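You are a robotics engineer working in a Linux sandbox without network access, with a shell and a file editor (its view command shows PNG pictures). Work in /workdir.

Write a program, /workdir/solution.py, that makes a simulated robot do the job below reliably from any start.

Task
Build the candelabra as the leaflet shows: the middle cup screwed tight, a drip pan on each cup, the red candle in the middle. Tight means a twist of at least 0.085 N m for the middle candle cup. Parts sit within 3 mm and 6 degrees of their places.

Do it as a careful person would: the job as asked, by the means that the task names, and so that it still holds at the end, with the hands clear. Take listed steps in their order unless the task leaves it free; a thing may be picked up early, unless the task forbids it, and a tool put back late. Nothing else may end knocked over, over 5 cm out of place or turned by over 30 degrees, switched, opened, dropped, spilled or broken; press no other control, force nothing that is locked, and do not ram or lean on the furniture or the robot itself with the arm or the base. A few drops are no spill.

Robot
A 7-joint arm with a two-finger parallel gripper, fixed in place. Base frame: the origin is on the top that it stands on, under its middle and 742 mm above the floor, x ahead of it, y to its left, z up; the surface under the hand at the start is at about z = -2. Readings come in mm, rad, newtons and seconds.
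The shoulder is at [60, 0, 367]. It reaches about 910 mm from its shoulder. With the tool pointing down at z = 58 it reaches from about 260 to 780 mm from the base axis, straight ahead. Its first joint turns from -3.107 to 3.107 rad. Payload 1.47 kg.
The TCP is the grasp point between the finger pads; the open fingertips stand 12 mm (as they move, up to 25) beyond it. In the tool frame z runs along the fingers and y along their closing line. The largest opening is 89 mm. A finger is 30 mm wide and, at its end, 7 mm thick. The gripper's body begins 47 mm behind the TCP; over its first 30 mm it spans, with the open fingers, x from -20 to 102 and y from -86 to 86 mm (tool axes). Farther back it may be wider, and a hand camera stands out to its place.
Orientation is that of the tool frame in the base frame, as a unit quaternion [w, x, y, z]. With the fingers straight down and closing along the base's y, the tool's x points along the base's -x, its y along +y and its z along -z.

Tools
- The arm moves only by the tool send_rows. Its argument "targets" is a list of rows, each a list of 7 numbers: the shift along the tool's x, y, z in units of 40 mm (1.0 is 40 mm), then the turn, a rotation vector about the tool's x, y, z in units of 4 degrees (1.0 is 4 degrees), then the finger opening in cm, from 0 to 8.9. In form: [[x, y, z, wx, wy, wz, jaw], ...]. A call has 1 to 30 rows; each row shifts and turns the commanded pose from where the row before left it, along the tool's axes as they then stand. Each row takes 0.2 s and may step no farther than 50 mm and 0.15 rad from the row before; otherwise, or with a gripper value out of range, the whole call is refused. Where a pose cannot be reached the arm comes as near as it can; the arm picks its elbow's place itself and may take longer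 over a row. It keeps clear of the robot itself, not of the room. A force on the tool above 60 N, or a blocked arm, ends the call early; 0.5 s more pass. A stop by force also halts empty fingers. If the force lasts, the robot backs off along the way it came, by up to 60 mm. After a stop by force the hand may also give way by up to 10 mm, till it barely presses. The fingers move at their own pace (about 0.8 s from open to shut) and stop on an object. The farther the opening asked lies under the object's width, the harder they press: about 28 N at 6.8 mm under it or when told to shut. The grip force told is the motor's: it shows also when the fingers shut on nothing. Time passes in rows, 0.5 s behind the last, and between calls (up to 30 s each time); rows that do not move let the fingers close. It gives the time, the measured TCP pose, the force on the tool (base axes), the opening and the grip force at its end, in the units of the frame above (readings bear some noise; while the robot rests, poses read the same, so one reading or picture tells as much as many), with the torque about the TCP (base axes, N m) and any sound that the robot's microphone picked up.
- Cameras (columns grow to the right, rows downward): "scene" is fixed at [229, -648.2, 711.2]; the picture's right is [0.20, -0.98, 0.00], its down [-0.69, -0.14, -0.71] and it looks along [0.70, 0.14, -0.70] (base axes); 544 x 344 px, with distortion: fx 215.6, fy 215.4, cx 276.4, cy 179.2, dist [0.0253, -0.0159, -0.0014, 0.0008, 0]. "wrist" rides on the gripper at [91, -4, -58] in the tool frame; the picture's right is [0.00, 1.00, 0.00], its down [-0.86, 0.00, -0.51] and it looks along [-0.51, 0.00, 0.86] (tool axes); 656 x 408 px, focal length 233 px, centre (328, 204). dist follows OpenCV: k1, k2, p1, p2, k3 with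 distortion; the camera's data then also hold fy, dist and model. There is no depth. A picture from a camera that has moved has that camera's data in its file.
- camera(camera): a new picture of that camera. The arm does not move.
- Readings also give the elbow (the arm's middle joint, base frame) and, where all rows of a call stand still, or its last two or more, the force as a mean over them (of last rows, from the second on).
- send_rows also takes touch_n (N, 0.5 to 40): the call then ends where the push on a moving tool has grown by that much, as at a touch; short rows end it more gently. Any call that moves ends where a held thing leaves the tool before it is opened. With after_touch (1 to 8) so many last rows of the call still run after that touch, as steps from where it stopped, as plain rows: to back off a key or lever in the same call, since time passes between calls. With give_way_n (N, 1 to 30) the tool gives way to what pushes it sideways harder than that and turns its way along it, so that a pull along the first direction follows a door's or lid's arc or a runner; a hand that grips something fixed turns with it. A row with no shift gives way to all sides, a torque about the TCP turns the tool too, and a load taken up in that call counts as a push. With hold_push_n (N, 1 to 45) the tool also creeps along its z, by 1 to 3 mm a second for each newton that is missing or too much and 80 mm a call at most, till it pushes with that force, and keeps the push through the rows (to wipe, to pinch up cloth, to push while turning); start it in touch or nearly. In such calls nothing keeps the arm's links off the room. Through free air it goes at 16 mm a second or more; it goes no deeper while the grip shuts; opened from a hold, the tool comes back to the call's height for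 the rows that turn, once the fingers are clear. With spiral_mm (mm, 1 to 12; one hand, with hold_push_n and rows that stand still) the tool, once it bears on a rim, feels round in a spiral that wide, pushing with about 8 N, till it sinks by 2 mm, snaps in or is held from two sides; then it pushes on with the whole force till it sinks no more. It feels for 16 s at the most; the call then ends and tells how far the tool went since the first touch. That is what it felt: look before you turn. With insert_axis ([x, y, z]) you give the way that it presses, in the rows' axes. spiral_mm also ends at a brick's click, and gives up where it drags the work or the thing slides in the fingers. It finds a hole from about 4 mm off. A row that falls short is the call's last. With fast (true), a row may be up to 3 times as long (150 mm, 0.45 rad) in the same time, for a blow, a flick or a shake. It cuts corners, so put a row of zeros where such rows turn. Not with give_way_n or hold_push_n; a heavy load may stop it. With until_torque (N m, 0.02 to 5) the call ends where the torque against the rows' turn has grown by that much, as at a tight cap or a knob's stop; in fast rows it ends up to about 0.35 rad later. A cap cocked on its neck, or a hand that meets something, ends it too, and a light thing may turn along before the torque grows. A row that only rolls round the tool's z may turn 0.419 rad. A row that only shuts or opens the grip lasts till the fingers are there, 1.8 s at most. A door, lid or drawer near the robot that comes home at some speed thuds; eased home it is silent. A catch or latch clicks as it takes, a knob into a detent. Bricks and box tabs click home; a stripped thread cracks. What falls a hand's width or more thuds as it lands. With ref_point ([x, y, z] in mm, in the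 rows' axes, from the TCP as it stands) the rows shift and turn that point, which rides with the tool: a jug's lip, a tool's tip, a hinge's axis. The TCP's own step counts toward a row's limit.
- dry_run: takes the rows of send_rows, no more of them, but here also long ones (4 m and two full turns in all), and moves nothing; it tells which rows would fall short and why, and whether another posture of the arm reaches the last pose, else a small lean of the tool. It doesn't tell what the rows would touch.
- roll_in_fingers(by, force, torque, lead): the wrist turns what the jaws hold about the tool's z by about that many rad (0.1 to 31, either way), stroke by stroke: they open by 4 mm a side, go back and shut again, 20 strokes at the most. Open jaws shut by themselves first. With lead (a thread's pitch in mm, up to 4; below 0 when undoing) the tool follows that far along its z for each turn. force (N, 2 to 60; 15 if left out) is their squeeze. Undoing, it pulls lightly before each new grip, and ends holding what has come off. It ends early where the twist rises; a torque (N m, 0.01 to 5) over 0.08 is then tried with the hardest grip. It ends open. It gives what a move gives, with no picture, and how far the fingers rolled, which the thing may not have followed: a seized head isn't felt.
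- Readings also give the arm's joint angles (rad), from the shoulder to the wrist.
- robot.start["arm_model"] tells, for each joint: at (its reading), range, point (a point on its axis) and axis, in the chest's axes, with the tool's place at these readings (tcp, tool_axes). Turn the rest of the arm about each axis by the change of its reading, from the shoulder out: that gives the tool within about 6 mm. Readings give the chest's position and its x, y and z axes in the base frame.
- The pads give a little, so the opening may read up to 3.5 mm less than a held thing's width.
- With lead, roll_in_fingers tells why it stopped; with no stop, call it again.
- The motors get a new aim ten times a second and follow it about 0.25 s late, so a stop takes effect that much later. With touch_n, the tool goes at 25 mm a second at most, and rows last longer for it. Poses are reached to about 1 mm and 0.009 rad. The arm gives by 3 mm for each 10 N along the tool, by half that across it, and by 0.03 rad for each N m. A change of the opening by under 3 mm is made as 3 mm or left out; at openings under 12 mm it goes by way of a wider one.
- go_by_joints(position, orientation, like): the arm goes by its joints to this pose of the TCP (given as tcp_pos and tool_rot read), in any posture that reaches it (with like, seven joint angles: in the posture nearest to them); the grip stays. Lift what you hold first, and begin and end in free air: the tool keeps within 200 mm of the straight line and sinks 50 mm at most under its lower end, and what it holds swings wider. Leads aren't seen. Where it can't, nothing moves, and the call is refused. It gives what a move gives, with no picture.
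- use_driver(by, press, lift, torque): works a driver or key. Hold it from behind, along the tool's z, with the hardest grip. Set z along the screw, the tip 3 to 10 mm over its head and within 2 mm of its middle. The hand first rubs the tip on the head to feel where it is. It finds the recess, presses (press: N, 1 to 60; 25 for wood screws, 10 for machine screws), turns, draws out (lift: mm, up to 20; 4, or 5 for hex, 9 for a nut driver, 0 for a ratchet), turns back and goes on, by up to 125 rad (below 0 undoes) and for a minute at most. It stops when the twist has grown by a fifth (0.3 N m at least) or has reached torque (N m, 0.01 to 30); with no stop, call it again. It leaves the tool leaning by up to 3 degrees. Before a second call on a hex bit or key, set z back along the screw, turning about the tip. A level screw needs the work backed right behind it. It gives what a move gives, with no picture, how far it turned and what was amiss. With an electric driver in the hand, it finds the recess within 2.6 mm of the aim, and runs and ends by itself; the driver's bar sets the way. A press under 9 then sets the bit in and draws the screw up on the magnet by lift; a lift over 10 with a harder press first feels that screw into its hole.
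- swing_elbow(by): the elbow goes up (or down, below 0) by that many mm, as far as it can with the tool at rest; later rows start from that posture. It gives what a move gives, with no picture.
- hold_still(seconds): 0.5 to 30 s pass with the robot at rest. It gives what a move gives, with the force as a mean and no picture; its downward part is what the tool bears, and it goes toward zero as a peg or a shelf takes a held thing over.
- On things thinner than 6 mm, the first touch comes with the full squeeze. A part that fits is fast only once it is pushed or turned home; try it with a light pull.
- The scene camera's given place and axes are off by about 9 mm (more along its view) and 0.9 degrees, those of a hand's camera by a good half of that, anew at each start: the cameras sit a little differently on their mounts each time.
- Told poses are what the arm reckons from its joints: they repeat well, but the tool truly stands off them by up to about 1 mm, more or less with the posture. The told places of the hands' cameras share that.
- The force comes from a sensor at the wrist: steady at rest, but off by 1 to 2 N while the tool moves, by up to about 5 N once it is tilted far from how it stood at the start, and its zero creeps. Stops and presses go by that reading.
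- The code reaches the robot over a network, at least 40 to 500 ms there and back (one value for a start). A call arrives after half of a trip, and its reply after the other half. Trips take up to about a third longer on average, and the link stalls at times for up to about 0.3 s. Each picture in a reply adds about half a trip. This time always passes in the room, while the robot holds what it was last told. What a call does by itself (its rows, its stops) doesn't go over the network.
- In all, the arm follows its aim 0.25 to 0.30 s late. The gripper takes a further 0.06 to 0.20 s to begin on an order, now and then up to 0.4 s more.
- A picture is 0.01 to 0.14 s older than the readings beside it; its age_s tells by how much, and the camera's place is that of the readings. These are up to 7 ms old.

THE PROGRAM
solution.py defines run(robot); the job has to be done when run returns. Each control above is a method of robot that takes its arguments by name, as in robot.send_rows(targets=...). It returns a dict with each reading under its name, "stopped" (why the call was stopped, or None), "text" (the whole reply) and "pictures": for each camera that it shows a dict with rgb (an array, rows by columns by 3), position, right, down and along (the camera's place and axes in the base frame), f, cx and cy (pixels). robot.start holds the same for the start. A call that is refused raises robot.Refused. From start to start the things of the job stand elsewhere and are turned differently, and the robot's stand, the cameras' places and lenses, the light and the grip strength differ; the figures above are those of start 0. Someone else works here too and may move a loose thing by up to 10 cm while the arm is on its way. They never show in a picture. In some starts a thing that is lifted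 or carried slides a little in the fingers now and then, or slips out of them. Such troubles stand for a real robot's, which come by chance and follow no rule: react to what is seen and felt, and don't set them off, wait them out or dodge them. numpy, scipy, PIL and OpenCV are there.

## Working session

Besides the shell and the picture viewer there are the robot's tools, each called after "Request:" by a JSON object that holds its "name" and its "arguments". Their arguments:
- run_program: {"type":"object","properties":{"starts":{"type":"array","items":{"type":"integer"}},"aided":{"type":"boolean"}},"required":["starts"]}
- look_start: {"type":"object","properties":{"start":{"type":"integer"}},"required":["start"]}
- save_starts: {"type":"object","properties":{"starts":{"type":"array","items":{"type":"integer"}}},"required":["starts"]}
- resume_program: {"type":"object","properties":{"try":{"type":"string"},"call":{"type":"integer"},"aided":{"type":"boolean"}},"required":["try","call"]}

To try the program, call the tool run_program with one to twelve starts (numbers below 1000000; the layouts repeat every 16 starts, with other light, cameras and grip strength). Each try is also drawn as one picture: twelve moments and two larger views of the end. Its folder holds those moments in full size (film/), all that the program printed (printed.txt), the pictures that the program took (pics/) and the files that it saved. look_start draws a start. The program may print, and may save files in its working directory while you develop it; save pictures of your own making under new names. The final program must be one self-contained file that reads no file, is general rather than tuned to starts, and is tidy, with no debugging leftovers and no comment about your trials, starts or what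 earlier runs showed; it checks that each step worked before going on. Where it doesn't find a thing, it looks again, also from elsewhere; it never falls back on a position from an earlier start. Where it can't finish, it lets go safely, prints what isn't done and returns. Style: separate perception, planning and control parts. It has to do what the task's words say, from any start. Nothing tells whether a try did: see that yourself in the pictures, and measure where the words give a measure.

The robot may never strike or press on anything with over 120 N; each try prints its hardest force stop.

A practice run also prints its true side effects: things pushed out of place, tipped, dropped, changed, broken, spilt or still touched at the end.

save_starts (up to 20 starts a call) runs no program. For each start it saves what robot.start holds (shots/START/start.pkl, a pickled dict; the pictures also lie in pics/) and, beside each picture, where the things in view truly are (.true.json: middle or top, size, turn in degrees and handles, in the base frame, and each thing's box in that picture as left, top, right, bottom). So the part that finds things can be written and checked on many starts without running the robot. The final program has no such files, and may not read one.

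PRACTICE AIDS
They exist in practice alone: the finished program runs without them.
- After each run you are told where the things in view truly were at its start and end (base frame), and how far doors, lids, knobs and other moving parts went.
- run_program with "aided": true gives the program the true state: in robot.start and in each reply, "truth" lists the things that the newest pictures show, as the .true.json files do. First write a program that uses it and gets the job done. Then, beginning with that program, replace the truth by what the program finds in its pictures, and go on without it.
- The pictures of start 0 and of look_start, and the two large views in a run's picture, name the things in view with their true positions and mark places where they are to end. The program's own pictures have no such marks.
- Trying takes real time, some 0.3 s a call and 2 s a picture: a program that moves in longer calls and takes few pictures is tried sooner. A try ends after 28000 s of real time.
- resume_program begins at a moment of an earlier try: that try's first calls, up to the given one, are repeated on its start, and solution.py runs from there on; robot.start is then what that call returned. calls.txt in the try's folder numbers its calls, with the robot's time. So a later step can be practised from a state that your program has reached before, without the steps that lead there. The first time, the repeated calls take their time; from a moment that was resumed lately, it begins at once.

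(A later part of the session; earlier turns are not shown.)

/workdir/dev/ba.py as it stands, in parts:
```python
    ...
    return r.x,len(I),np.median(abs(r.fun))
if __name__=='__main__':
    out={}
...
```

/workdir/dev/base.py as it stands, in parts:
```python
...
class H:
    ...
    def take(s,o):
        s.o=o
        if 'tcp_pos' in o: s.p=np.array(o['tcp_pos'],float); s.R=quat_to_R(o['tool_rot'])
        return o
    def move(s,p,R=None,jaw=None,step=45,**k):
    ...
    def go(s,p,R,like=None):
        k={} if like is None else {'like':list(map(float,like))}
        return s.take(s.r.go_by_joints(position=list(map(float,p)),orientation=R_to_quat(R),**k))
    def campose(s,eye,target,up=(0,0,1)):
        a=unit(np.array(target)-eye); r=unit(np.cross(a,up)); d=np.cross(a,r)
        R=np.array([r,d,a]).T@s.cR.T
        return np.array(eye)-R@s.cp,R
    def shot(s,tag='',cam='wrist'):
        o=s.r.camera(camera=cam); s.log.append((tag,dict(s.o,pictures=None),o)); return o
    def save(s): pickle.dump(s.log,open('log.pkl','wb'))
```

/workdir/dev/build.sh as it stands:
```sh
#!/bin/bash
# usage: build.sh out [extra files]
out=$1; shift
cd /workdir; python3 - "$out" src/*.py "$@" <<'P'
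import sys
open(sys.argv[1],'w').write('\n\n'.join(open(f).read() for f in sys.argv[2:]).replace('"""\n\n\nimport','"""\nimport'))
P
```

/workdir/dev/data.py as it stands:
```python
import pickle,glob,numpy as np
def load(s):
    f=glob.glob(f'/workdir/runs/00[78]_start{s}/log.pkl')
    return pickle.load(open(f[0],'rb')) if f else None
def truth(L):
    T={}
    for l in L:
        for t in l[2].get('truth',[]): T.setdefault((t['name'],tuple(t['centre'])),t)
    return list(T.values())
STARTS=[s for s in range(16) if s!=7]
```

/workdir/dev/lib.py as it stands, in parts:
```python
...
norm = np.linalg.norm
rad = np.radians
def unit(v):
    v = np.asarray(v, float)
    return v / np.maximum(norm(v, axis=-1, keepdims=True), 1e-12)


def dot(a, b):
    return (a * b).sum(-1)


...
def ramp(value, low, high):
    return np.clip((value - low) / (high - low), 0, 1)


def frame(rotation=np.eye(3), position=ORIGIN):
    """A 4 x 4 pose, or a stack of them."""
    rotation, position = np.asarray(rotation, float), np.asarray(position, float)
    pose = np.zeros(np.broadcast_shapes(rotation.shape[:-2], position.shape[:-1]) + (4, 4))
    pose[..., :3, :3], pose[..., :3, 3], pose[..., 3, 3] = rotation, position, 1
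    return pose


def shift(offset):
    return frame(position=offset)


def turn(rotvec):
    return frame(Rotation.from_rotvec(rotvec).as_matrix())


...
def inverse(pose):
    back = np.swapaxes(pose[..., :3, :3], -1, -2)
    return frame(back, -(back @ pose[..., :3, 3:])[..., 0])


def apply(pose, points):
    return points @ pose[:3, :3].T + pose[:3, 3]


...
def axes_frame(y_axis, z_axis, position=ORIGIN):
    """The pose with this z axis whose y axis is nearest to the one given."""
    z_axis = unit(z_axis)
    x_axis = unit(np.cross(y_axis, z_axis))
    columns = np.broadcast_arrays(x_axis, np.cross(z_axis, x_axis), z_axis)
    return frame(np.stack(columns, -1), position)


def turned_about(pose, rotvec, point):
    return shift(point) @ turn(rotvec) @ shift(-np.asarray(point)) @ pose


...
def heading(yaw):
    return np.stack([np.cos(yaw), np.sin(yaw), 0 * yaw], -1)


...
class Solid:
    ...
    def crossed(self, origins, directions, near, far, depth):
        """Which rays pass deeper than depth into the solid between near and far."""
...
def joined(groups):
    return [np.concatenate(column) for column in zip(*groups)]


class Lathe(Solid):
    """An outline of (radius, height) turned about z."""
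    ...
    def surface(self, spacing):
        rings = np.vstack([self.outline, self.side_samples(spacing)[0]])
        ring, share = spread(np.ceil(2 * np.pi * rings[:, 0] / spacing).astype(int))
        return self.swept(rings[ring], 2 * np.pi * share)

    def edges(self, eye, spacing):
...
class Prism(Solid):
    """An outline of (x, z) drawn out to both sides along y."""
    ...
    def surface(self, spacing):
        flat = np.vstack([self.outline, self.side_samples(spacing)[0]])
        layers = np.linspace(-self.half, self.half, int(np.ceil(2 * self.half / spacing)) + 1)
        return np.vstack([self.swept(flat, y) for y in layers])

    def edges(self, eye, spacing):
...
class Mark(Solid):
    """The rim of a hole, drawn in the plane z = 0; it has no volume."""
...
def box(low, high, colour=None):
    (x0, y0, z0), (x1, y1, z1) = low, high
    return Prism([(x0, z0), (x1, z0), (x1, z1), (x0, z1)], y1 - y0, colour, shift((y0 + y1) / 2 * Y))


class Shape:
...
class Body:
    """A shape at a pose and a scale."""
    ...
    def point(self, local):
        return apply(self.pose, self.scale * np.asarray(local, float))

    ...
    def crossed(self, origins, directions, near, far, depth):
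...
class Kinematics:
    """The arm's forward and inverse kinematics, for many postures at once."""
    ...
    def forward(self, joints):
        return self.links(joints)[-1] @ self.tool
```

View /workdir/dev/a.png

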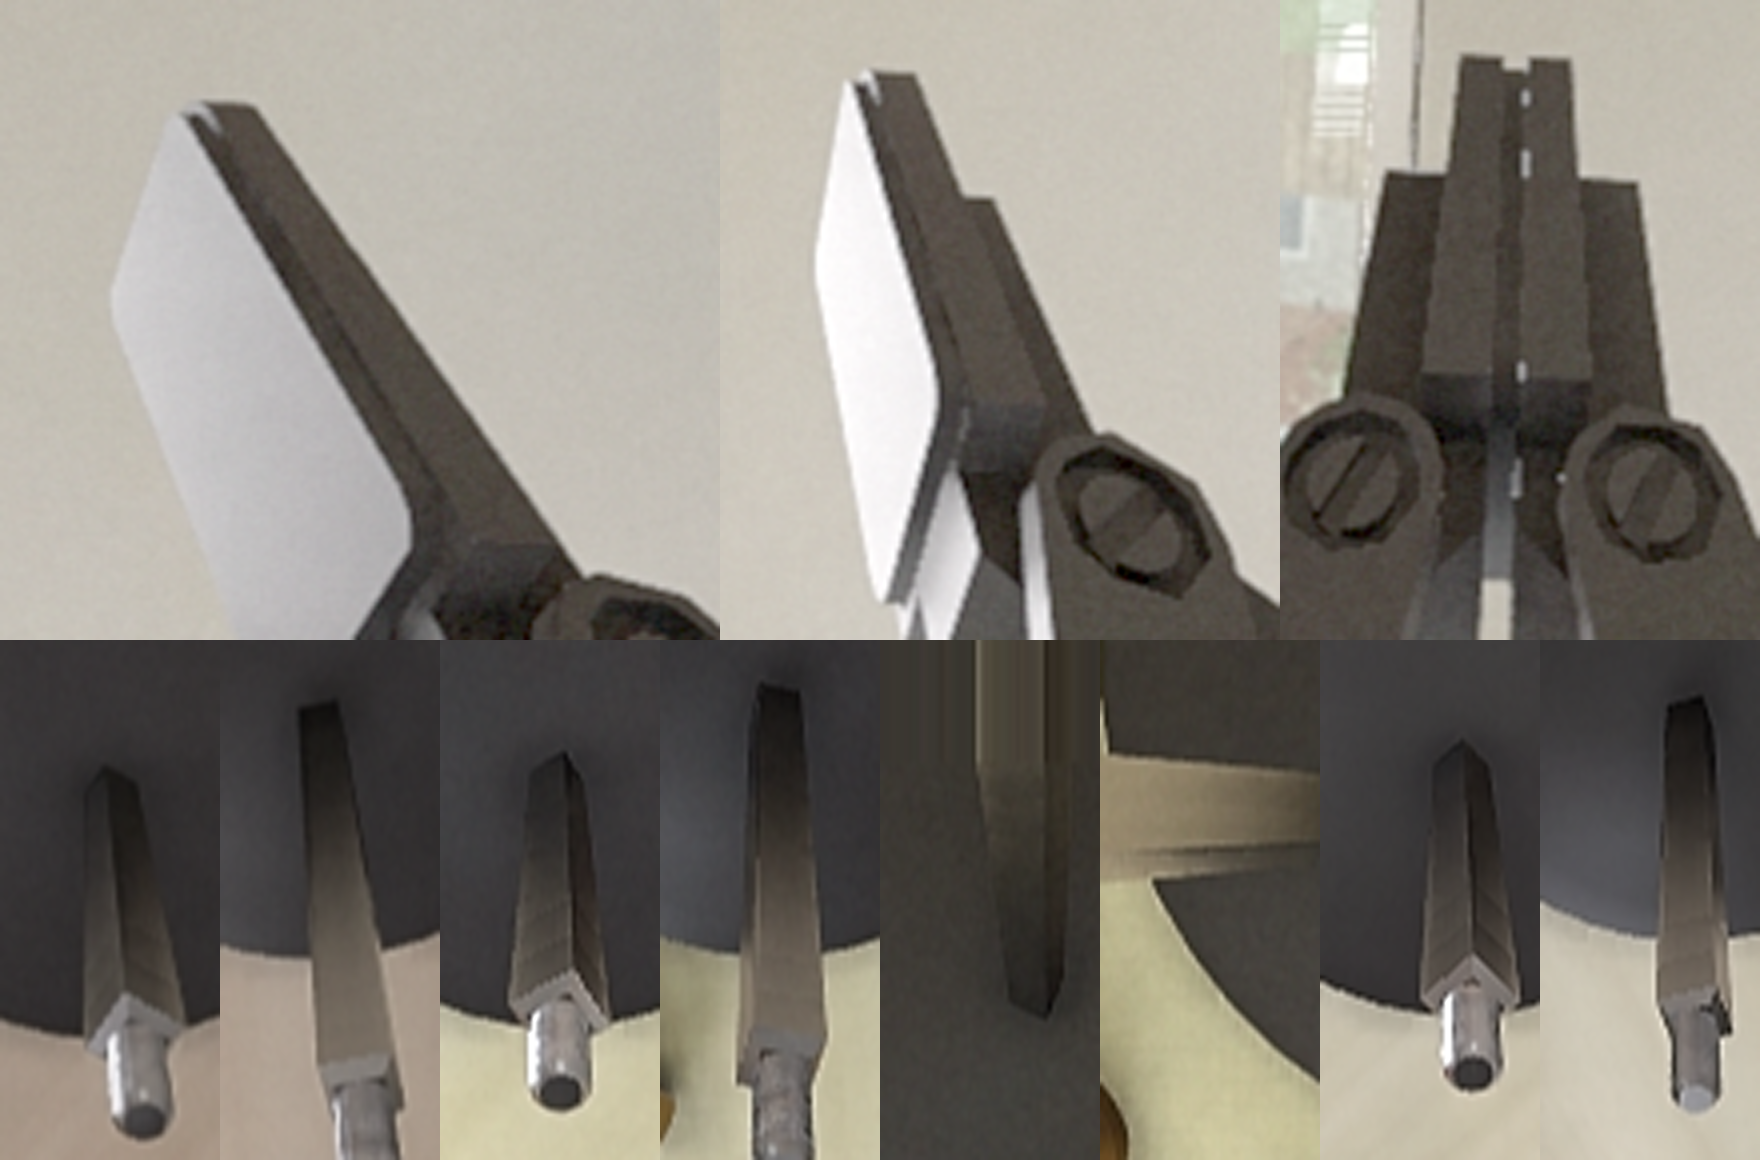

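```bash
cd /workdir; cat > src/22_parts.py <<'E'
DARK, WARM, GREEN, RED, PLAIN = range(5)

FINGER_PLANE = turn(np.pi / 2 * Z)


def finger_reach(opening):
    """How far the fingertips stand beyond the TCP."""
    return np.sqrt(55.0 ** 2 - (opening / 2 - 9) ** 2) - 30.0


FINGER = Shape("finger", [
    box((-16, 2, -41), (16, 7, 0), DARK),
    box((-15, 0, -40), (15, 2.5, -1), DARK),
    box((-6.5, 6, -48), (6.5, 14, -12), DARK),
    Prism([(4, -75), (50, -75), (21, -43), (4, -41)], 31, None, FINGER_PLANE)])


def fingers_at(tool, opening):
    place = shift([0, opening / 2, finger_reach(opening)])
    return [Body(FINGER, tool @ turn(side * Z) @ place) for side in (0, np.pi)]
E
cat > src/30_view.py <<'E'
# =====================================================================================
# Perception
# =====================================================================================

class View:
    """A picture of the wrist camera, and where the camera and the hand stood."""

    def __init__(self, picture, joints, opening):
        self.rgb, self.focal = picture["rgb"], picture["f"]
        self.centre = np.array([picture["cx"], picture["cy"]]) - 0.5
        self.told = axes_frame(picture["down"], picture["along"], picture["position"])
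        self.joints, self.opening = joints, opening
        self.camera = self.tool = None
        self.table_colour = np.array([190.0, 175.0, 150.0])

    @property
    def eye(self):
        return self.camera[:3, 3]

    @property
    def fingers(self):
        return fingers_at(self.tool, self.opening)

    def project(self, points):
        local = (points - self.eye) @ self.camera[:3, :3]
        return self.centre + self.focal * local[..., :2] / np.maximum(local[..., 2:], 1.0)

    def rays(self, pixels):
        local = np.insert((pixels - self.centre) / self.focal, 2, 1.0, axis=-1)
        return unit(local @ self.camera[:3, :3].T)

    def frames(self, pixels, border=3):
        return (abs(pixels - self.centre) < self.centre - border).all(-1)

    def millimetres_per_pixel(self, point):
        return max(dot(point - self.eye, self.camera[:3, 2]), 40) / self.focal

    def hidden(self, points, bodies, depth=0.3):
        origins, rays = points, unit(self.eye - points)
        result = np.zeros(len(points), bool)
        for body in bodies:
            result |= body.crossed(origins, rays, 0.5 + 3 * max(-depth, 0), norm(self.eye - points, axis=1), depth)
        return result

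    @cached_property
    def image(self):
        return cv2.GaussianBlur(self.rgb.astype(np.float32), (0, 0), 0.7)

    @cached_property
    def finger_mask(self):
        mask = np.zeros(self.rgb.shape[:2], np.uint8)
        for finger in self.fingers:
            for solid in finger.shape.solids:
                pixels = self.project(finger.point(apply(solid.pose, solid.surface(99))))
                cv2.fillConvexPoly(mask, cv2.convexHull(pixels.astype(np.int32)), 1)
        return cv2.dilate(mask, np.ones((9, 9), np.uint8))

    def shows(self, pixels, border=3):
        return self.frames(pixels, border) & (sample(self.finger_mask, pixels) == 0)

    @cached_property
    def tint(self):
        """Warmth (red against blue) and redness (red against green), relative to the table."""
        level = np.log((self.image + 8) / (self.table_colour + 8).astype(np.float32))
        return level[..., :1] - level[..., :0:-1]

    @cached_property
    def colours(self):
        """How well each pixel fits DARK, WARM, GREEN and RED."""
        warmth, redness = self.tint[..., 0], self.tint[..., 1]
        light = self.image.max(-1)
        shade = light / np.percentile(light[::4, ::4], 80)
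        red = ramp(redness, 0.45, 0.7) * ramp(redness - 0.6 * warmth, 0.15, 0.35)
        green = ramp(-redness, 0.15, 0.3) * ramp(warmth - redness, -0.05, 0.1)
        warm = ramp(warmth, 0.2, 0.5) * (1 - red)
        dark = ramp(shade, 0.68, 0.48) * ramp(warmth, 0.35, 0.15) * (1 - green)
        return np.dstack([dark, warm, green, red]).astype(np.float32)

    def colour_at(self, pixels, colour):
        values = sample(self.colours, pixels)
        index = np.broadcast_to(np.minimum(colour, RED), values.shape[:-1])
        return np.take_along_axis(values, index[..., None], -1)[..., 0]


def sample(image, pixels):
    """The image interpolated at any array of pixel positions."""
    flat = pixels.reshape(-1, 2).astype(np.float32)
    count = len(flat)
    flat = np.concatenate([flat, np.zeros((256 - count % 256, 2), np.float32)]).reshape(-1, 256, 2)
    values = cv2.remap(image, flat.clip(-9, 9999), None, cv2.INTER_LINEAR, borderMode=cv2.BORDER_REPLICATE)
    return values.reshape(-1, *image.shape[2:])[:count].reshape(pixels.shape[:-1] + image.shape[2:])


class Outline:
    """The edges of a body that one view should show."""

    def __init__(self, view, body, others, spacing=2.0):
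        size = view.millimetres_per_pixel(body.middle)
        columns = body.edges(view.eye, max(spacing * size, body.radius / 40))
        keep = view.frames(view.project(columns[0]))
        keep[keep] = ~view.hidden(columns[0][keep], [body])
        self.expected = keep.sum()
        keep[keep] = ~view.hidden(columns[0][keep], others, -size)
        self.view = view
        self.points, tangents, outward, self.contour, self.colour = (c[keep] for c in columns)
        self.pixels = view.project(self.points)
        across = unit(view.project(self.points + 0.1 * tangents) - self.pixels)[:, ::-1] * [1, -1]
        outside = dot(across, view.project(self.points + 0.1 * outward) - self.pixels) > 0
        self.normals = np.where(outside[:, None], across, -across)

    def match(self, reach):
        """Looks across each edge for its like in the picture: offsets (pixels) and their weights."""
        steps = np.arange(-reach - 2, reach + 2.01, 0.5)
        pixels = self.pixels[:, None] + steps[:, None] * self.normals[:, None]
        profile = sample(self.view.image, pixels)
        contrast = norm(profile[:, 4:-2] - profile[:, 2:-4], axis=-1)
        left, middle, right = contrast[:, :-2], contrast[:, 1:-1], contrast[:, 2:]
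        strength = middle / np.sqrt(profile[:, 4:-4].mean(-1) + 20)
        fits = self.view.colour_at(pixels, self.colour[:, None])
        inner, outer = fits[:, :-8], fits[:, 8:]
        coloured = (self.contour & (self.colour != PLAIN))[:, None]
        likely = np.where(coloured, 0.15 + 0.15 * inner + 0.7 * np.maximum(inner - outer, 0), 0.5)
        peaks = (middle >= left) & (middle > right)
        score = peaks * strength * likely * np.exp(-0.5 * (steps[4:-4] / reach) ** 2)
        best = np.arange(len(score)), score.argmax(1)
        curve = np.minimum(left[best] - 2 * middle[best] + right[best], -1e-6)
        offsets = steps[4:-4][best[1]] + np.clip(0.25 * (left[best] - right[best]) / curve, -0.3, 0.3)
        return offsets, peaks[best] * ramp(strength[best], 0.4, 1.6) * likely[best]

    def slopes(self, pivot):
        """How the edges move across themselves with a shift, a turn about the pivot and a growth."""
        camera = self.view.camera[:3, :3]
        local = (self.points - self.view.eye) @ camera
        depthwise = -dot(self.normals, local[:, :2]) / local[:, 2]
        pull = (np.c_[self.normals, depthwise] * self.view.focal / local[:, 2:]) @ camera.T
        levers = self.points - pivot
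        return np.c_[pull, np.cross(levers, pull), dot(levers, pull)]


def leeway(position, rotation, scale=0.0, axes=np.eye(3)):
    """How far a fit may go: deviations in mm, in degrees (along and about the axes) and in scale."""
    spreads = np.r_[np.broadcast_to(position, 3), rad(np.broadcast_to(rotation, 3)), scale] + 1e-5
    basis = np.eye(7)
    basis[:3, :3] = basis[3:6, 3:6] = axes
    return basis @ np.diag(spreads ** -2.0) @ basis.T


EDGE_NOISE = 1.2


def fit(body, views, prior, others=(), reaches=(6, 3, 1.5), pivot=None, with_fingers=True):
    """Moves a body until its edges lie on the edges in the views."""
    pivot = body.middle if pivot is None else pivot
    total = np.zeros(7)
    for reach in reaches:
        outlines = [Outline(v, body, list(others) + v.fingers * with_fingers) for v in views]
        slopes = np.vstack([o.slopes(pivot) for o in outlines])
        offsets, weights = joined([o.match(reach) for o in outlines])
        if reach > 3:
            weights = weights * np.concatenate([o.contour for o in outlines])
        step = np.zeros(7)
        for tolerance in np.geomspace(reach, max(reach / 4, 0.45), 8):
            trust = weights / (1 + ((offsets - slopes @ step) / tolerance) ** 2) ** 2 / EDGE_NOISE ** 2
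            weighted = slopes.T * trust
            step = np.linalg.solve(weighted @ slopes + prior, weighted @ offsets - prior @ total)
        total += step
        pose = shift(step[6] * (body.position - pivot)) @ body.pose
        body = Body(body.shape, shift(step[:3]) @ turned_about(pose, step[3:6], pivot), body.scale * (1 + step[6]))
        pivot = pivot + step[:3]
    return body


def agreement(body, views, others=(), tolerance=1.0):
    """From 0 to 1: how much of the body's outline the views bear out, in place and in colour."""
    borne, count = 0.0, 6.0
    for view in views:
        outline = Outline(view, body, list(others) + view.fingers)
        offsets, weights = outline.match(2 * tolerance)
        inside = view.colour_at(outline.pixels - 2 * outline.normals, outline.colour)
        inside = np.where(outline.colour == PLAIN, 1, ramp(inside, -0.1, 0.5))
        value = np.where(outline.contour, 1.0, 0.4)
        borne += (value * inside * ramp(weights, 0, 0.2) * np.exp(-0.5 * (offsets / tolerance) ** 2)).sum()
        count += value.sum()
    return borne / count
E
dev/build.sh dev/lib.py
cat > dev/tools.py <<'E'
import sys;sys.path.insert(0,'/workdir/dev')
from data import *
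from lib import *
import lib
def qpose(o):
    w,x,y,z=o['tool_rot'];return frame(Rotation.from_quat([x,y,z,w]).as_matrix(),o['tcp_pos'])
def views(s,L=None,x=None):
    L=L or load(s);x=pickle.load(open('/workdir/dev/ba2.pkl','rb'))[s] if x is None else x
    kin=Kinematics(pickle.load(open(f'/workdir/shots/{s}/start.pkl','rb')))
    L=[l for l in L if 'wrist' in l[2]['pictures']]
    V=[View(l[2]['pictures']['wrist'],np.array(l[1]['joint angles']),l[1]['gripper_width']) for l in L]
    M=np.array([inverse(qpose(l[1]))@v.told for l,v in zip(L,V)]).mean(0);M=axes_frame(M[:3,1],M[:3,2],M[:3,3])
    for v,l in zip(V,L):
        q=v.joints[None];D=(kin.forward(q+np.r_[0,x[6:11],0]/1000)@inverse(kin.forward(q)))[0]@v.told
        v.camera=D@shift(x[:3])@turn(x[3:6]/100);v.tool=D@inverse(M);v.tag=l[0];v.truth=l[2].get('truth')
    return V
def overlay(v,b,size=440,others=(),half=None,gamma=.8,fing=True,flip=False):
    bs=b if isinstance(b,list) else [b]
    O=[Outline(v,b,list(others)+v.fingers*fing) for b in bs];px=np.vstack([o.pixels for o in O])
    if not len(px): return np.zeros((size,size,3),np.uint8)
    c=(px.min(0)+px.max(0))/2;h=half or np.ptp(px,axis=0).max()/2+5;k=size/2/h*(-1 if flip else 1)
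    im=cv2.warpAffine((255*(v.rgb[:,:,::-1]/255.)**gamma).astype(np.uint8),np.c_[np.eye(2)*k,size/2-k*c],(size,size),flags=cv2.INTER_CUBIC)
    for o in O:
        for p,ct in zip(o.pixels,o.contour): cv2.circle(im,tuple((((p-c)*k+size/2)*16).astype(int)),16,(0,255,0) if ct else (255,255,0),-1,cv2.LINE_AA,4)
    return im
def sheet(ims,n,name='a'):
    ims=list(ims)
    while len(ims)%n: ims.append(ims[0]*0)
    cv2.imwrite(f'/workdir/dev/{name}.png',np.vstack([np.hstack(ims[i:i+n]) for i in range(0,len(ims),n)]))
E
cat > dev/e6.py <<'E'
def run(robot):
    h=H(robot)
    T={}
    for t in robot.start['truth']: T.setdefault(t['name'],[]).append(t)
    def view(tag,target,az,el,dist):
        az,el=np.radians(az),np.radians(el)
        eye=np.array(target)+dist*np.array([np.cos(az)*np.cos(el),np.sin(az)*np.cos(el),np.sin(el)])
        p,R=h.campose(eye,target,up=(0,0,-1))
        try:
            h.move([h.p[0],h.p[1],max(h.p[2],240)])
            a=np.arctan2(p[1],p[0]-60)
            h.go([p[0],p[1],max(p[2],240)],R,like=[a,0,0,2,0,1,0]); h.move(p,R,touch_n=8); h.take(robot.hold_still(seconds=.5))
        except robot.Refused as e: print(tag,e); return
        h.shot(tag)
    for az,el,d in ((0,25,125),(-40,45,125),(180,80,130)): view('column',[407,-6,20],az,el,d)
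    for az,el,d in ((180,25,125),(-90,45,125),(180,80,130)): view('collar',[557,-158,14],az,el,d)
    for az,el,d in ((71,22,125),(71,45,125),(161,50,135),(161,85,135),(-19,60,135)): view('arm',[587,-344,30],az,el,d)
    for az,el,d in ((150,28,125),(100,50,125),(180,80,125)): view('pan',[604,148,6],az,el,d)
    for az,el,d in ((100,30,125),(100,55,125),(100,80,125)): view('hub',[649,40,14],az,el,d)
    for az,el,d in ((110,28,125),(180,50,125),(180,80,125),(-70,30,125)): view('cup',[494,233,13],az,el,d)
    for az,el,d in ((45,20,160),(45,50,150),(0,40,170),(90,60,170)): view('candle',[280,137,65],az,el,d)
    for az,el,d in ((140,35,220),(140,75,220),(220,35,220),(60,40,220)): view('rack',[730,-150,20],az,el,d)
    for az,el,d in ((180,30,180),(100,45,150)): view('foot',[558,-4,90],az,el,d)
    h.save()
E
cat dev/base.py dev/e6.py > solution.py
```

```text
(no output)
```

Request:
{"name": "run_program", "arguments": {"starts": [12], "aided": true}}

```text
start 12: the program ran to its end; ended at 366 s after 146 calls; force stops 0; side effects: none; picture: runs/009_start12/film.png
truly, at the start (base frame, mm): candelabra foot middle [558.0, -4.0, 66.0], turned -127.0 degrees; wooden column middle [407.0, -6.0, 20.0], turned 53.0 degrees; brass hub middle [649.0, 40.0, 13.0], turned -76.0 degrees; candle arm middle [872.0, -67.0, 30.0], turned -34.0 degrees; candle arm middle [864.0, -184.0, 26.0], turned 47.0 degrees; candle arm middle [587.0, -344.0, 30.0], turned 161.0 degrees; candle arm middle [772.0, -265.0, 30.0], turned -14.0 degrees; flanged wooden collar middle [557.0, -158.0, 14.0], turned 94.0 degrees; drip pan middle [491.0, 96.0, 6.0], turned -20.0 degrees; green candle middle [280.0, 137.0, 57.0], turned -56.0 degrees; drip pan middle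 [423.0, 145.0, 6.0], turned 73.0 degrees; green candle middle [312.0, 105.0, 57.0], turned -7.0 degrees; drip pan middle [294.0, 306.0, 6.0], turned 52.0 degrees; green candle middle [216.0, 199.0, 57.0], turned -180.0 degrees; drip pan middle [604.0, 148.0, 6.0], turned 76.0 degrees; green candle middle [344.0, 74.0, 57.0], turned -67.0 degrees
truly, at the end (base frame, mm): candelabra foot middle [558.0, -4.0, 66.0], turned -127.0 degrees; wooden column middle [407.0, -6.0, 20.0], turned 53.0 degrees; brass hub middle [746.0, 32.0, 13.0], turned -76.0 degrees; candle arm middle [872.0, -67.0, 30.0], turned -34.0 degrees; candle arm middle [864.0, -184.0, 26.0], turned 47.0 degrees; candle arm middle [587.0, -344.0, 30.0], turned 161.0 degrees; candle arm middle [772.0, -265.0, 30.0], turned -14.0 degrees; flanged wooden collar middle [557.0, -158.0, 14.0], turned 94.0 degrees; drip pan middle [491.0, 96.0, 6.0], turned -20.0 degrees; green candle middle [280.0, 137.0, 57.0], turned -56.0 degrees; drip pan middle [423.0, 145.0, 6.0], turned 73.0 degrees; green candle middle [312.0, 105.0, 57.0], turned -7.0 degrees; drip pan middle [294.0, 306.0, 6.0], turned 52.0 degrees; green candle middle [216.0, 199.0, 57.0], turned -180.0 degrees; drip pan middle [604.0, 148.0, 6.0], turned 76.0 degrees; green candle middle [344.0, 74.0, 57.0], turned -67.0 degrees
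STOP stopped in row 2: the arm was blocked (forearm on something outside); the commanded pose is now the measured one
arm it found no way there; nothing moved
rack it found no way there; nothing moved
rack it found no way there; nothing moved
```

```bash
cd /workdir
python3 - <<'E'
import sys;sys.path.insert(0,'dev')
from tools import *
L=pickle.load(open('runs/009_start12/log.pkl','rb'));V=views(12,L)
print([(i,v.tag) for i,v in enumerate(V)])
s=1.007
def rect(v,o,ax=None,up=Z,W=(-30,30),Hh=(-10,50),k=8):
    o=np.array(o,float)
    ax=unit(np.cross(Z,v.eye-o)) if ax is None else ax
    u,w=np.meshgrid(np.arange(*W,1/k),np.arange(Hh[1],Hh[0],-1/k))
    im=cv2.remap(v.rgb[:,:,::-1].copy(),v.project(o+s*(u[...,None]*ax+w[...,None]*up)).astype(np.float32),None,cv2.INTER_CUBIC)
    im=(255*(im/255.)**.75).astype(np.uint8)
    st=10 if k>4 else 20
    for x in range(W[0],W[1],st):
        for z in range(Hh[0],Hh[1],st): cv2.drawMarker(im,(int((x-W[0])*k),int((Hh[1]-z)*k)),(255,0,0) if x or z else (0,0,255),0,6)
    return im
g=lambda t,i=0:[v for v in V if v.tag==t][i]
R=(turn(rad(161)*Z)@turn(rad(52)*Y))[:3,:3]
r1=np.hstack([rect(g('column'),[407,-6,-1]),rect(g('collar'),[557,-158,-1]),rect(g('pan'),[604,148,-1]),rect(g('cup',2),[494,233,13],X,Y,Hh=(-30,30))])
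r2=np.hstack([rect(g('arm'),[587,-344,30],R[:,0],R[:,2],(-50,50),(-40,40)),rect(g('rack',1),[730,-150,35],X,Y,(-140,140),(-160,160),2),rect(g('candle'),[280,137,-1],None,Z,(-60,80),(-20,140),4)])
cv2.imwrite('dev/a.png',np.vstack([r1,r2]))
E
```

```text
[(0, 'column'), (1, 'column'), (2, 'column'), (3, 'collar'), (4, 'collar'), (5, 'collar'), (6, 'arm'), (7, 'arm'), (8, 'arm'), (9, 'arm'), (10, 'pan'), (11, 'pan'), (12, 'pan'), (13, 'hub'), (14, 'hub'), (15, 'hub'), (16, 'cup'), (17, 'cup'), (18, 'cup'), (19, 'cup'), (20, 'candle'), (21, 'candle'), (22, 'candle'), (23, 'candle'), (24, 'rack'), (25, 'rack'), (26, 'foot'), (27, 'foot')]
```

View /workdir/dev/a.png

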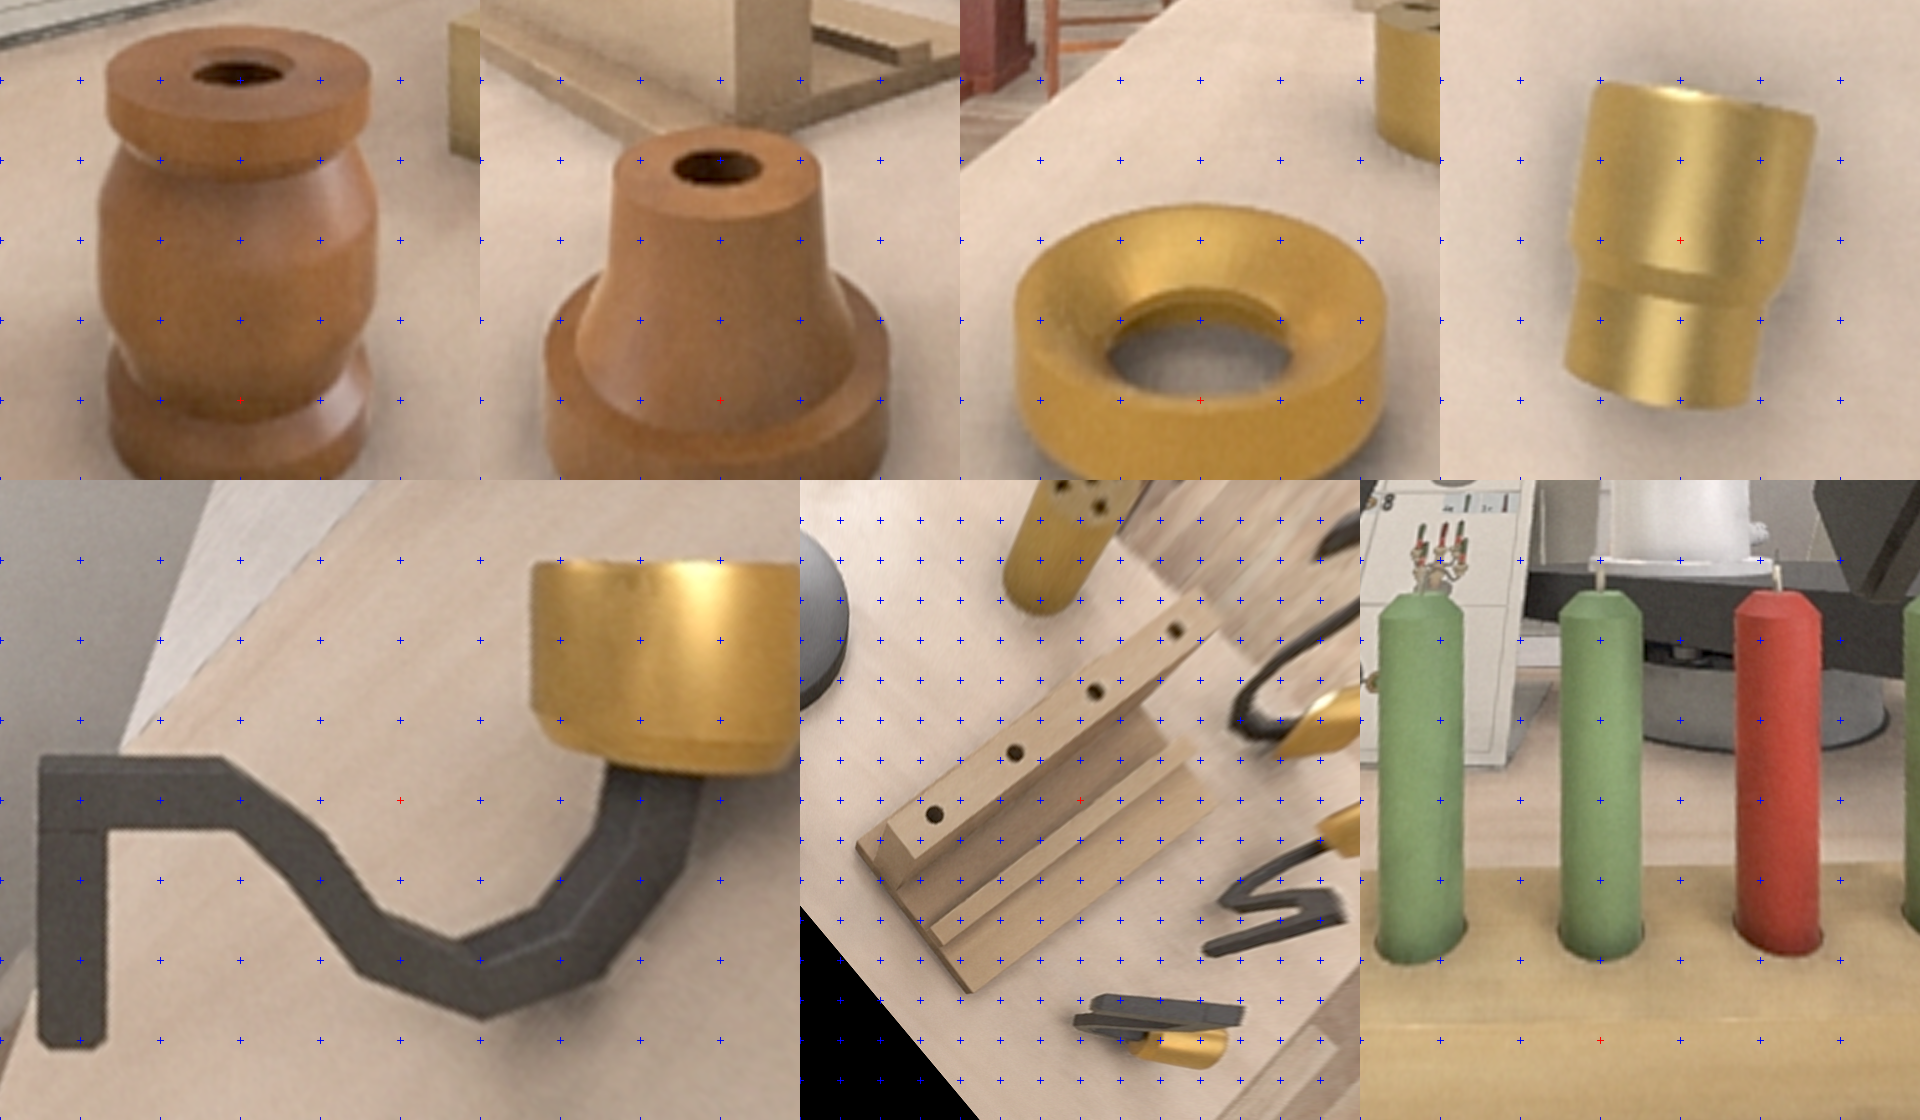

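```bash
cd /workdir; cat > dev/shapefit.py <<'E'
import sys;sys.path.insert(0,'/workdir/dev')
from tools import *
from scipy.spatial import cKDTree
def strip(line,t):
    line=np.array(line,float);d=unit(np.diff(line,axis=0));n=d[:,::-1]*[1,-1]
    a,b=np.vstack([n[:1],n]),np.vstack([n,n[-1:]]);m=(a+b)/(1+dot(a,b))[:,None]*t/2
    return np.vstack([line+m,(line-m)[::-1]])
sq=lambda h:[(-h,-h),(h,-h),(h,h),(-h,h)]
circ=lambda r:r*heading(np.arange(10)*np.pi/5)[:,:2]
def column(p):
    a,b,c,d,e,f,h,r=p
    return Shape('column',[Lathe([(r,0),(a,0),(a,b),(c,d),(e,f),(e,h-f),(c,h-d),(a,h-b),(a,h),(r,h)],WARM)])
def collar(p):
    a,b,c,d,e,f,h,r=p
    return Shape('collar',[Lathe([(r,0),(a,0),(a,b),(c,b),(d,e),(f,h),(r,h)],WARM)])
def pan(p):
    a,h,c,d,e,a0=p
    return Shape('pan',[Lathe([(14.5,0),(a0,0),(a,h),(c,h),(d,e),(d,e-2),(14.5,e-2)],WARM)])
def cup(p):
    a,b,c,d,h,r=p
    return Shape('cup',[Lathe([(0,11),(3.4,11),(3.4,0),(a,0),(a,b),(c,d),(c,h),(r,h),(r,17),(0,17)],WARM)])
def hub(p):
    r,h,o,a,b=p
    return Shape('hub',[Lathe([(0,0),(r,0),(r,h),(0,h)],WARM)],[Mark(sq(b),PLAIN,shift(h*Z))]+[Mark(sq(a),PLAIN,shift(h*Z+o*heading(np.pi/2*i))) for i in range(4)])
def arm(p):
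    t,w,z0,x1,x2,z2,x3,z3,x4,z4,x5,z5,x6,z6,xc,zb,rb,zs,rc,zt,ri=p
    return Shape('arm',[Prism(strip([(0,0),(0,z0),(x1,z0),(x2,z2),(x3,z3),(x4,z4),(x5,z5),(x6,z6),(xc,zb+1)],t),w,DARK),Lathe([(0,zb),(rb,zb),(rc,zs),(rc,zt),(ri,zt),(ri,zt-18),(0,zt-18)],WARM,shift(xc*X))])
def candle(p):
    r,a,b,h=p
    return Shape('candle',[Lathe([(0,0),(r,0),(r,a),(b,h),(0,h)],GREEN)])
def foot(p):
    a,r,b,w,h,rs,ht=p
    return Shape('foot',[Lathe([(0,0),(60,0),(60,a),(r,b),(0,b)],DARK),box((-w,-w,3),(w,w,h),PLAIN),Lathe([(0,h-1),(rs,h-1),(rs,ht-1.6),(rs-1.4,ht),(0,ht)],PLAIN)])
def rack(p):
    l,a,b,t,w,h,c,d,e,sp=p
    return Shape('rack',[Prism([(a,0),(b,0),(b,t),(d,t),(d,e),(c,e),(c,t),(w,t),(w,h),(-w,h),(-w,t),(a,t)],l,PLAIN)],[Mark(circ(4.8),PLAIN,shift([0,sp*(i-1.5),h])) for i in range(4)])
def block(p):
    l,w,h=p
    return Shape('block',[box((-l,-w,0),(l,w,h),PLAIN)])
def shapefit(make,p0,insts,sig=1.5,reaches=(5,3,2,1.5,1.5)):
    """insts: list of [pose,scale,views,prior,others]"""
    p0=np.array(p0,float);p=p0.copy();n=len(p);tot=np.zeros(n+7*len(insts))
    import scipy.linalg
    P=scipy.linalg.block_diag(np.eye(n)/sig**2,*[i[3] for i in insts])
    for reach in reaches:
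        J=[];r=[];w=[]
        sh=make(p);pert=[make(p+.02*e) for e in np.eye(n)]
        for k,(pose,s,V,prior,oth) in enumerate(insts):
            b=Body(sh,pose,s)
            for v in V:
                o=Outline(v,b,oth+v.fingers)
                if not len(o.points):continue
                off,wt=o.match(reach);j=np.zeros((len(off),len(tot)));j[:,n+7*k:n+7*k+7]=sl=o.slopes(b.position)
                sp=max(2*v.millimetres_per_pixel(b.middle),b.radius/40)
                for i,q in enumerate(pert):
                    pts=Body(q,pose,s).edges(v.eye,sp)[0];d,ix=cKDTree(pts).query(o.points)
                    j[:,i]=dot(pts[ix]-o.points,sl[:,:3])/.02*(d<.1)
                J.append(j);r.append(off);w.append(wt)
        J=np.vstack(J);r=np.concatenate(r);w=np.concatenate(w);st=np.zeros(len(tot))
        for tol in np.geomspace(reach,max(reach/4,.5),8):
            t=w/(1+((r-J@st)/tol)**2)**2;st=np.linalg.solve((J.T*t)@J+P,(J.T*t)@r-P@tot)
        tot+=st;p=p+st[:n]
        for k,i in enumerate(insts):
            d=st[n+7*k:];i[0]=shift(d[:3])@turned_about(i[0],d[3:6],i[0][:3,3]);i[1]*=1+d[6]
    print(sh.name,p.round(2).tolist(),'res',round(np.average(np.minimum(abs(r-J@st),1),weights=w),2),[(i[0][:3,3].round(1).tolist(),round(i[1],3)) for i in insts[:3]])
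    return [Body(make(p),i[0],i[1]) for i in insts]
if __name__=='__main__':
    L=pickle.load(open('runs/009_start12/log.pkl','rb'));V=views(12,L);V0=views(12)
    for v in V+V0: v.table_colour=np.array([185,160,138.])
    g=lambda t:[v for v in V if v.tag==t];s=1.007;out=[]
    up=leeway(3,(0,0,5))
    def do(make,p,pose,VV,prior=up,oth=[],show=(0,1),**k):
        b=shapefit(make,p,[[pose,s,VV,prior,oth]],**k)[0]
        for i in show: out.append(overlay(VV[i],b,380,oth,flip=True))
        return b
    do(column,[16.2,5,13.5,7.5,17,16,41.4,5.6],shift([407,-6,-1]),g('column'))
    do(collar,[21.1,6.7,17.3,13.5,15,12.7,28.8,5.6],shift([557,-158,-1]),g('collar'))
    do(pan,[22.8,14.4,21.7,11.3,7.5,22.8],shift([604,148,-1]),g('pan'))
    do(cup,[11.3,12,13.9,15,35.6,11.3],shift([494,233,13])@turn(rad(81)*Z)@turn(rad(83)*Y)@shift(-17.8*Z),g('cup'),leeway(3,5),show=(0,1,3))
    do(hub,[26.1,27.8,17.5,4,4],shift([649,40,-1])@turn(rad(-76)*Z),[v for v in V+V0[11:] if any(t['name']=='brass hub' and t['centre'][0]==649 for t in v.truth) and norm(v.eye-[649,40,0])<330 and v.shows(v.project(np.array([649,40,10.])),40)])
    do(arm,[7.2,7.2,30.5,20,29.6,23,38,12.5,50.6,8,63.6,13,72,23.5,73.3,38,11,41,13.9,60,11.3],shift([587,-344,30])@turn(rad(161)*Z)@turn(rad(52)*Y)@shift([-41.6,0,-30]),g('arm'),leeway(3,5),show=(0,1,2,3))
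    Tb=shift([280,137,-1])@turn(rad(-44.3)*Z)
    b=do(block,[113,20,27],Tb,g('candle')+g('column')+V0[:3],sig=8,reaches=(14,10,5,3,2),show=(2,))
    do(candle,[10,93,6,99.5],shift([280,137,3.5]),g('candle'),leeway((3,3,0),1),[b],show=(1,))
    do(foot,[4,58,6,3.6,121,3.3,133.3],shift([558,-4,-1])@turn(rad(-127)*Z),g('foot')+V0[11:],show=(0,))
    do(rack,[200,-22,75,6,11,35,44,56,11,50],shift([718,-111,-1])@turn(rad(-53)*Z),g('rack')+V0[6:9]+g('collar'),leeway((9,9,0),(0,0,5)),sig=8,reaches=(10,8,5,3,2,1.5),show=(0,1))
    sheet(out,5)
E
export OMP_NUM_THREADS=1; time python3 dev/shapefit.py
```

```text
column [16.31, 4.81, 14.05, 7.78, 17.15, 15.62, 41.58, 4.27] res 0.27 [([406.9, -6.3, -0.7], np.float64(1.007))]
collar [21.2, 8.6, 17.35, 13.61, 14.89, 13.06, 28.97, 5.65] res 0.22 [([557.1, -157.7, -0.9], np.float64(1.007))]
pan [22.63, 13.35, 21.7, 11.74, 6.4, 21.75] res 0.3 [([603.7, 148.3, 0.4], np.float64(1.007))]
cup [11.78, 12.33, 13.74, 15.52, 34.97, 11.72] res 0.4 [([491.0, 215.7, 11.4], np.float64(1.007))]
hub [26.01, 27.72, 16.94, 4.03, 3.86] res 0.26 [([648.8, 40.5, -0.9], np.float64(1.007))]
arm [6.86, 7.53, 29.87, 19.27, 29.03, 23.19, 37.44, 12.01, 50.29, 7.37, 63.08, 12.43, 71.6, 23.93, 73.28, 36.23, 11.74, 39.72, 13.65, 59.41, 11.56] res 0.38 [([633.2, -359.7, 45.9], np.float64(1.007))]
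block [111.26, 16.18, 38.84] res 0.68 [([283.1, 142.2, -1.8], np.float64(1.007))]
candle [10.12, 94.0, 7.84, 100.12] res 0.34 [([280.0, 137.0, 3.5], np.float64(1.007))]
foot [1.62, 59.64, 5.8, 3.86, 120.69, 3.02, 132.63] res 0.28 [([557.4, -4.3, -0.1], np.float64(1.007))]
rack [192.53, -28.96, 91.1, 7.41, 11.51, 36.61, 42.55, 55.74, 13.12, 50.12] res 0.35 [([716.5, -112.1, -1.0], np.float64(1.007))]
real	0m5.501s
user	0m4.983s
sys	0m0.484s
```

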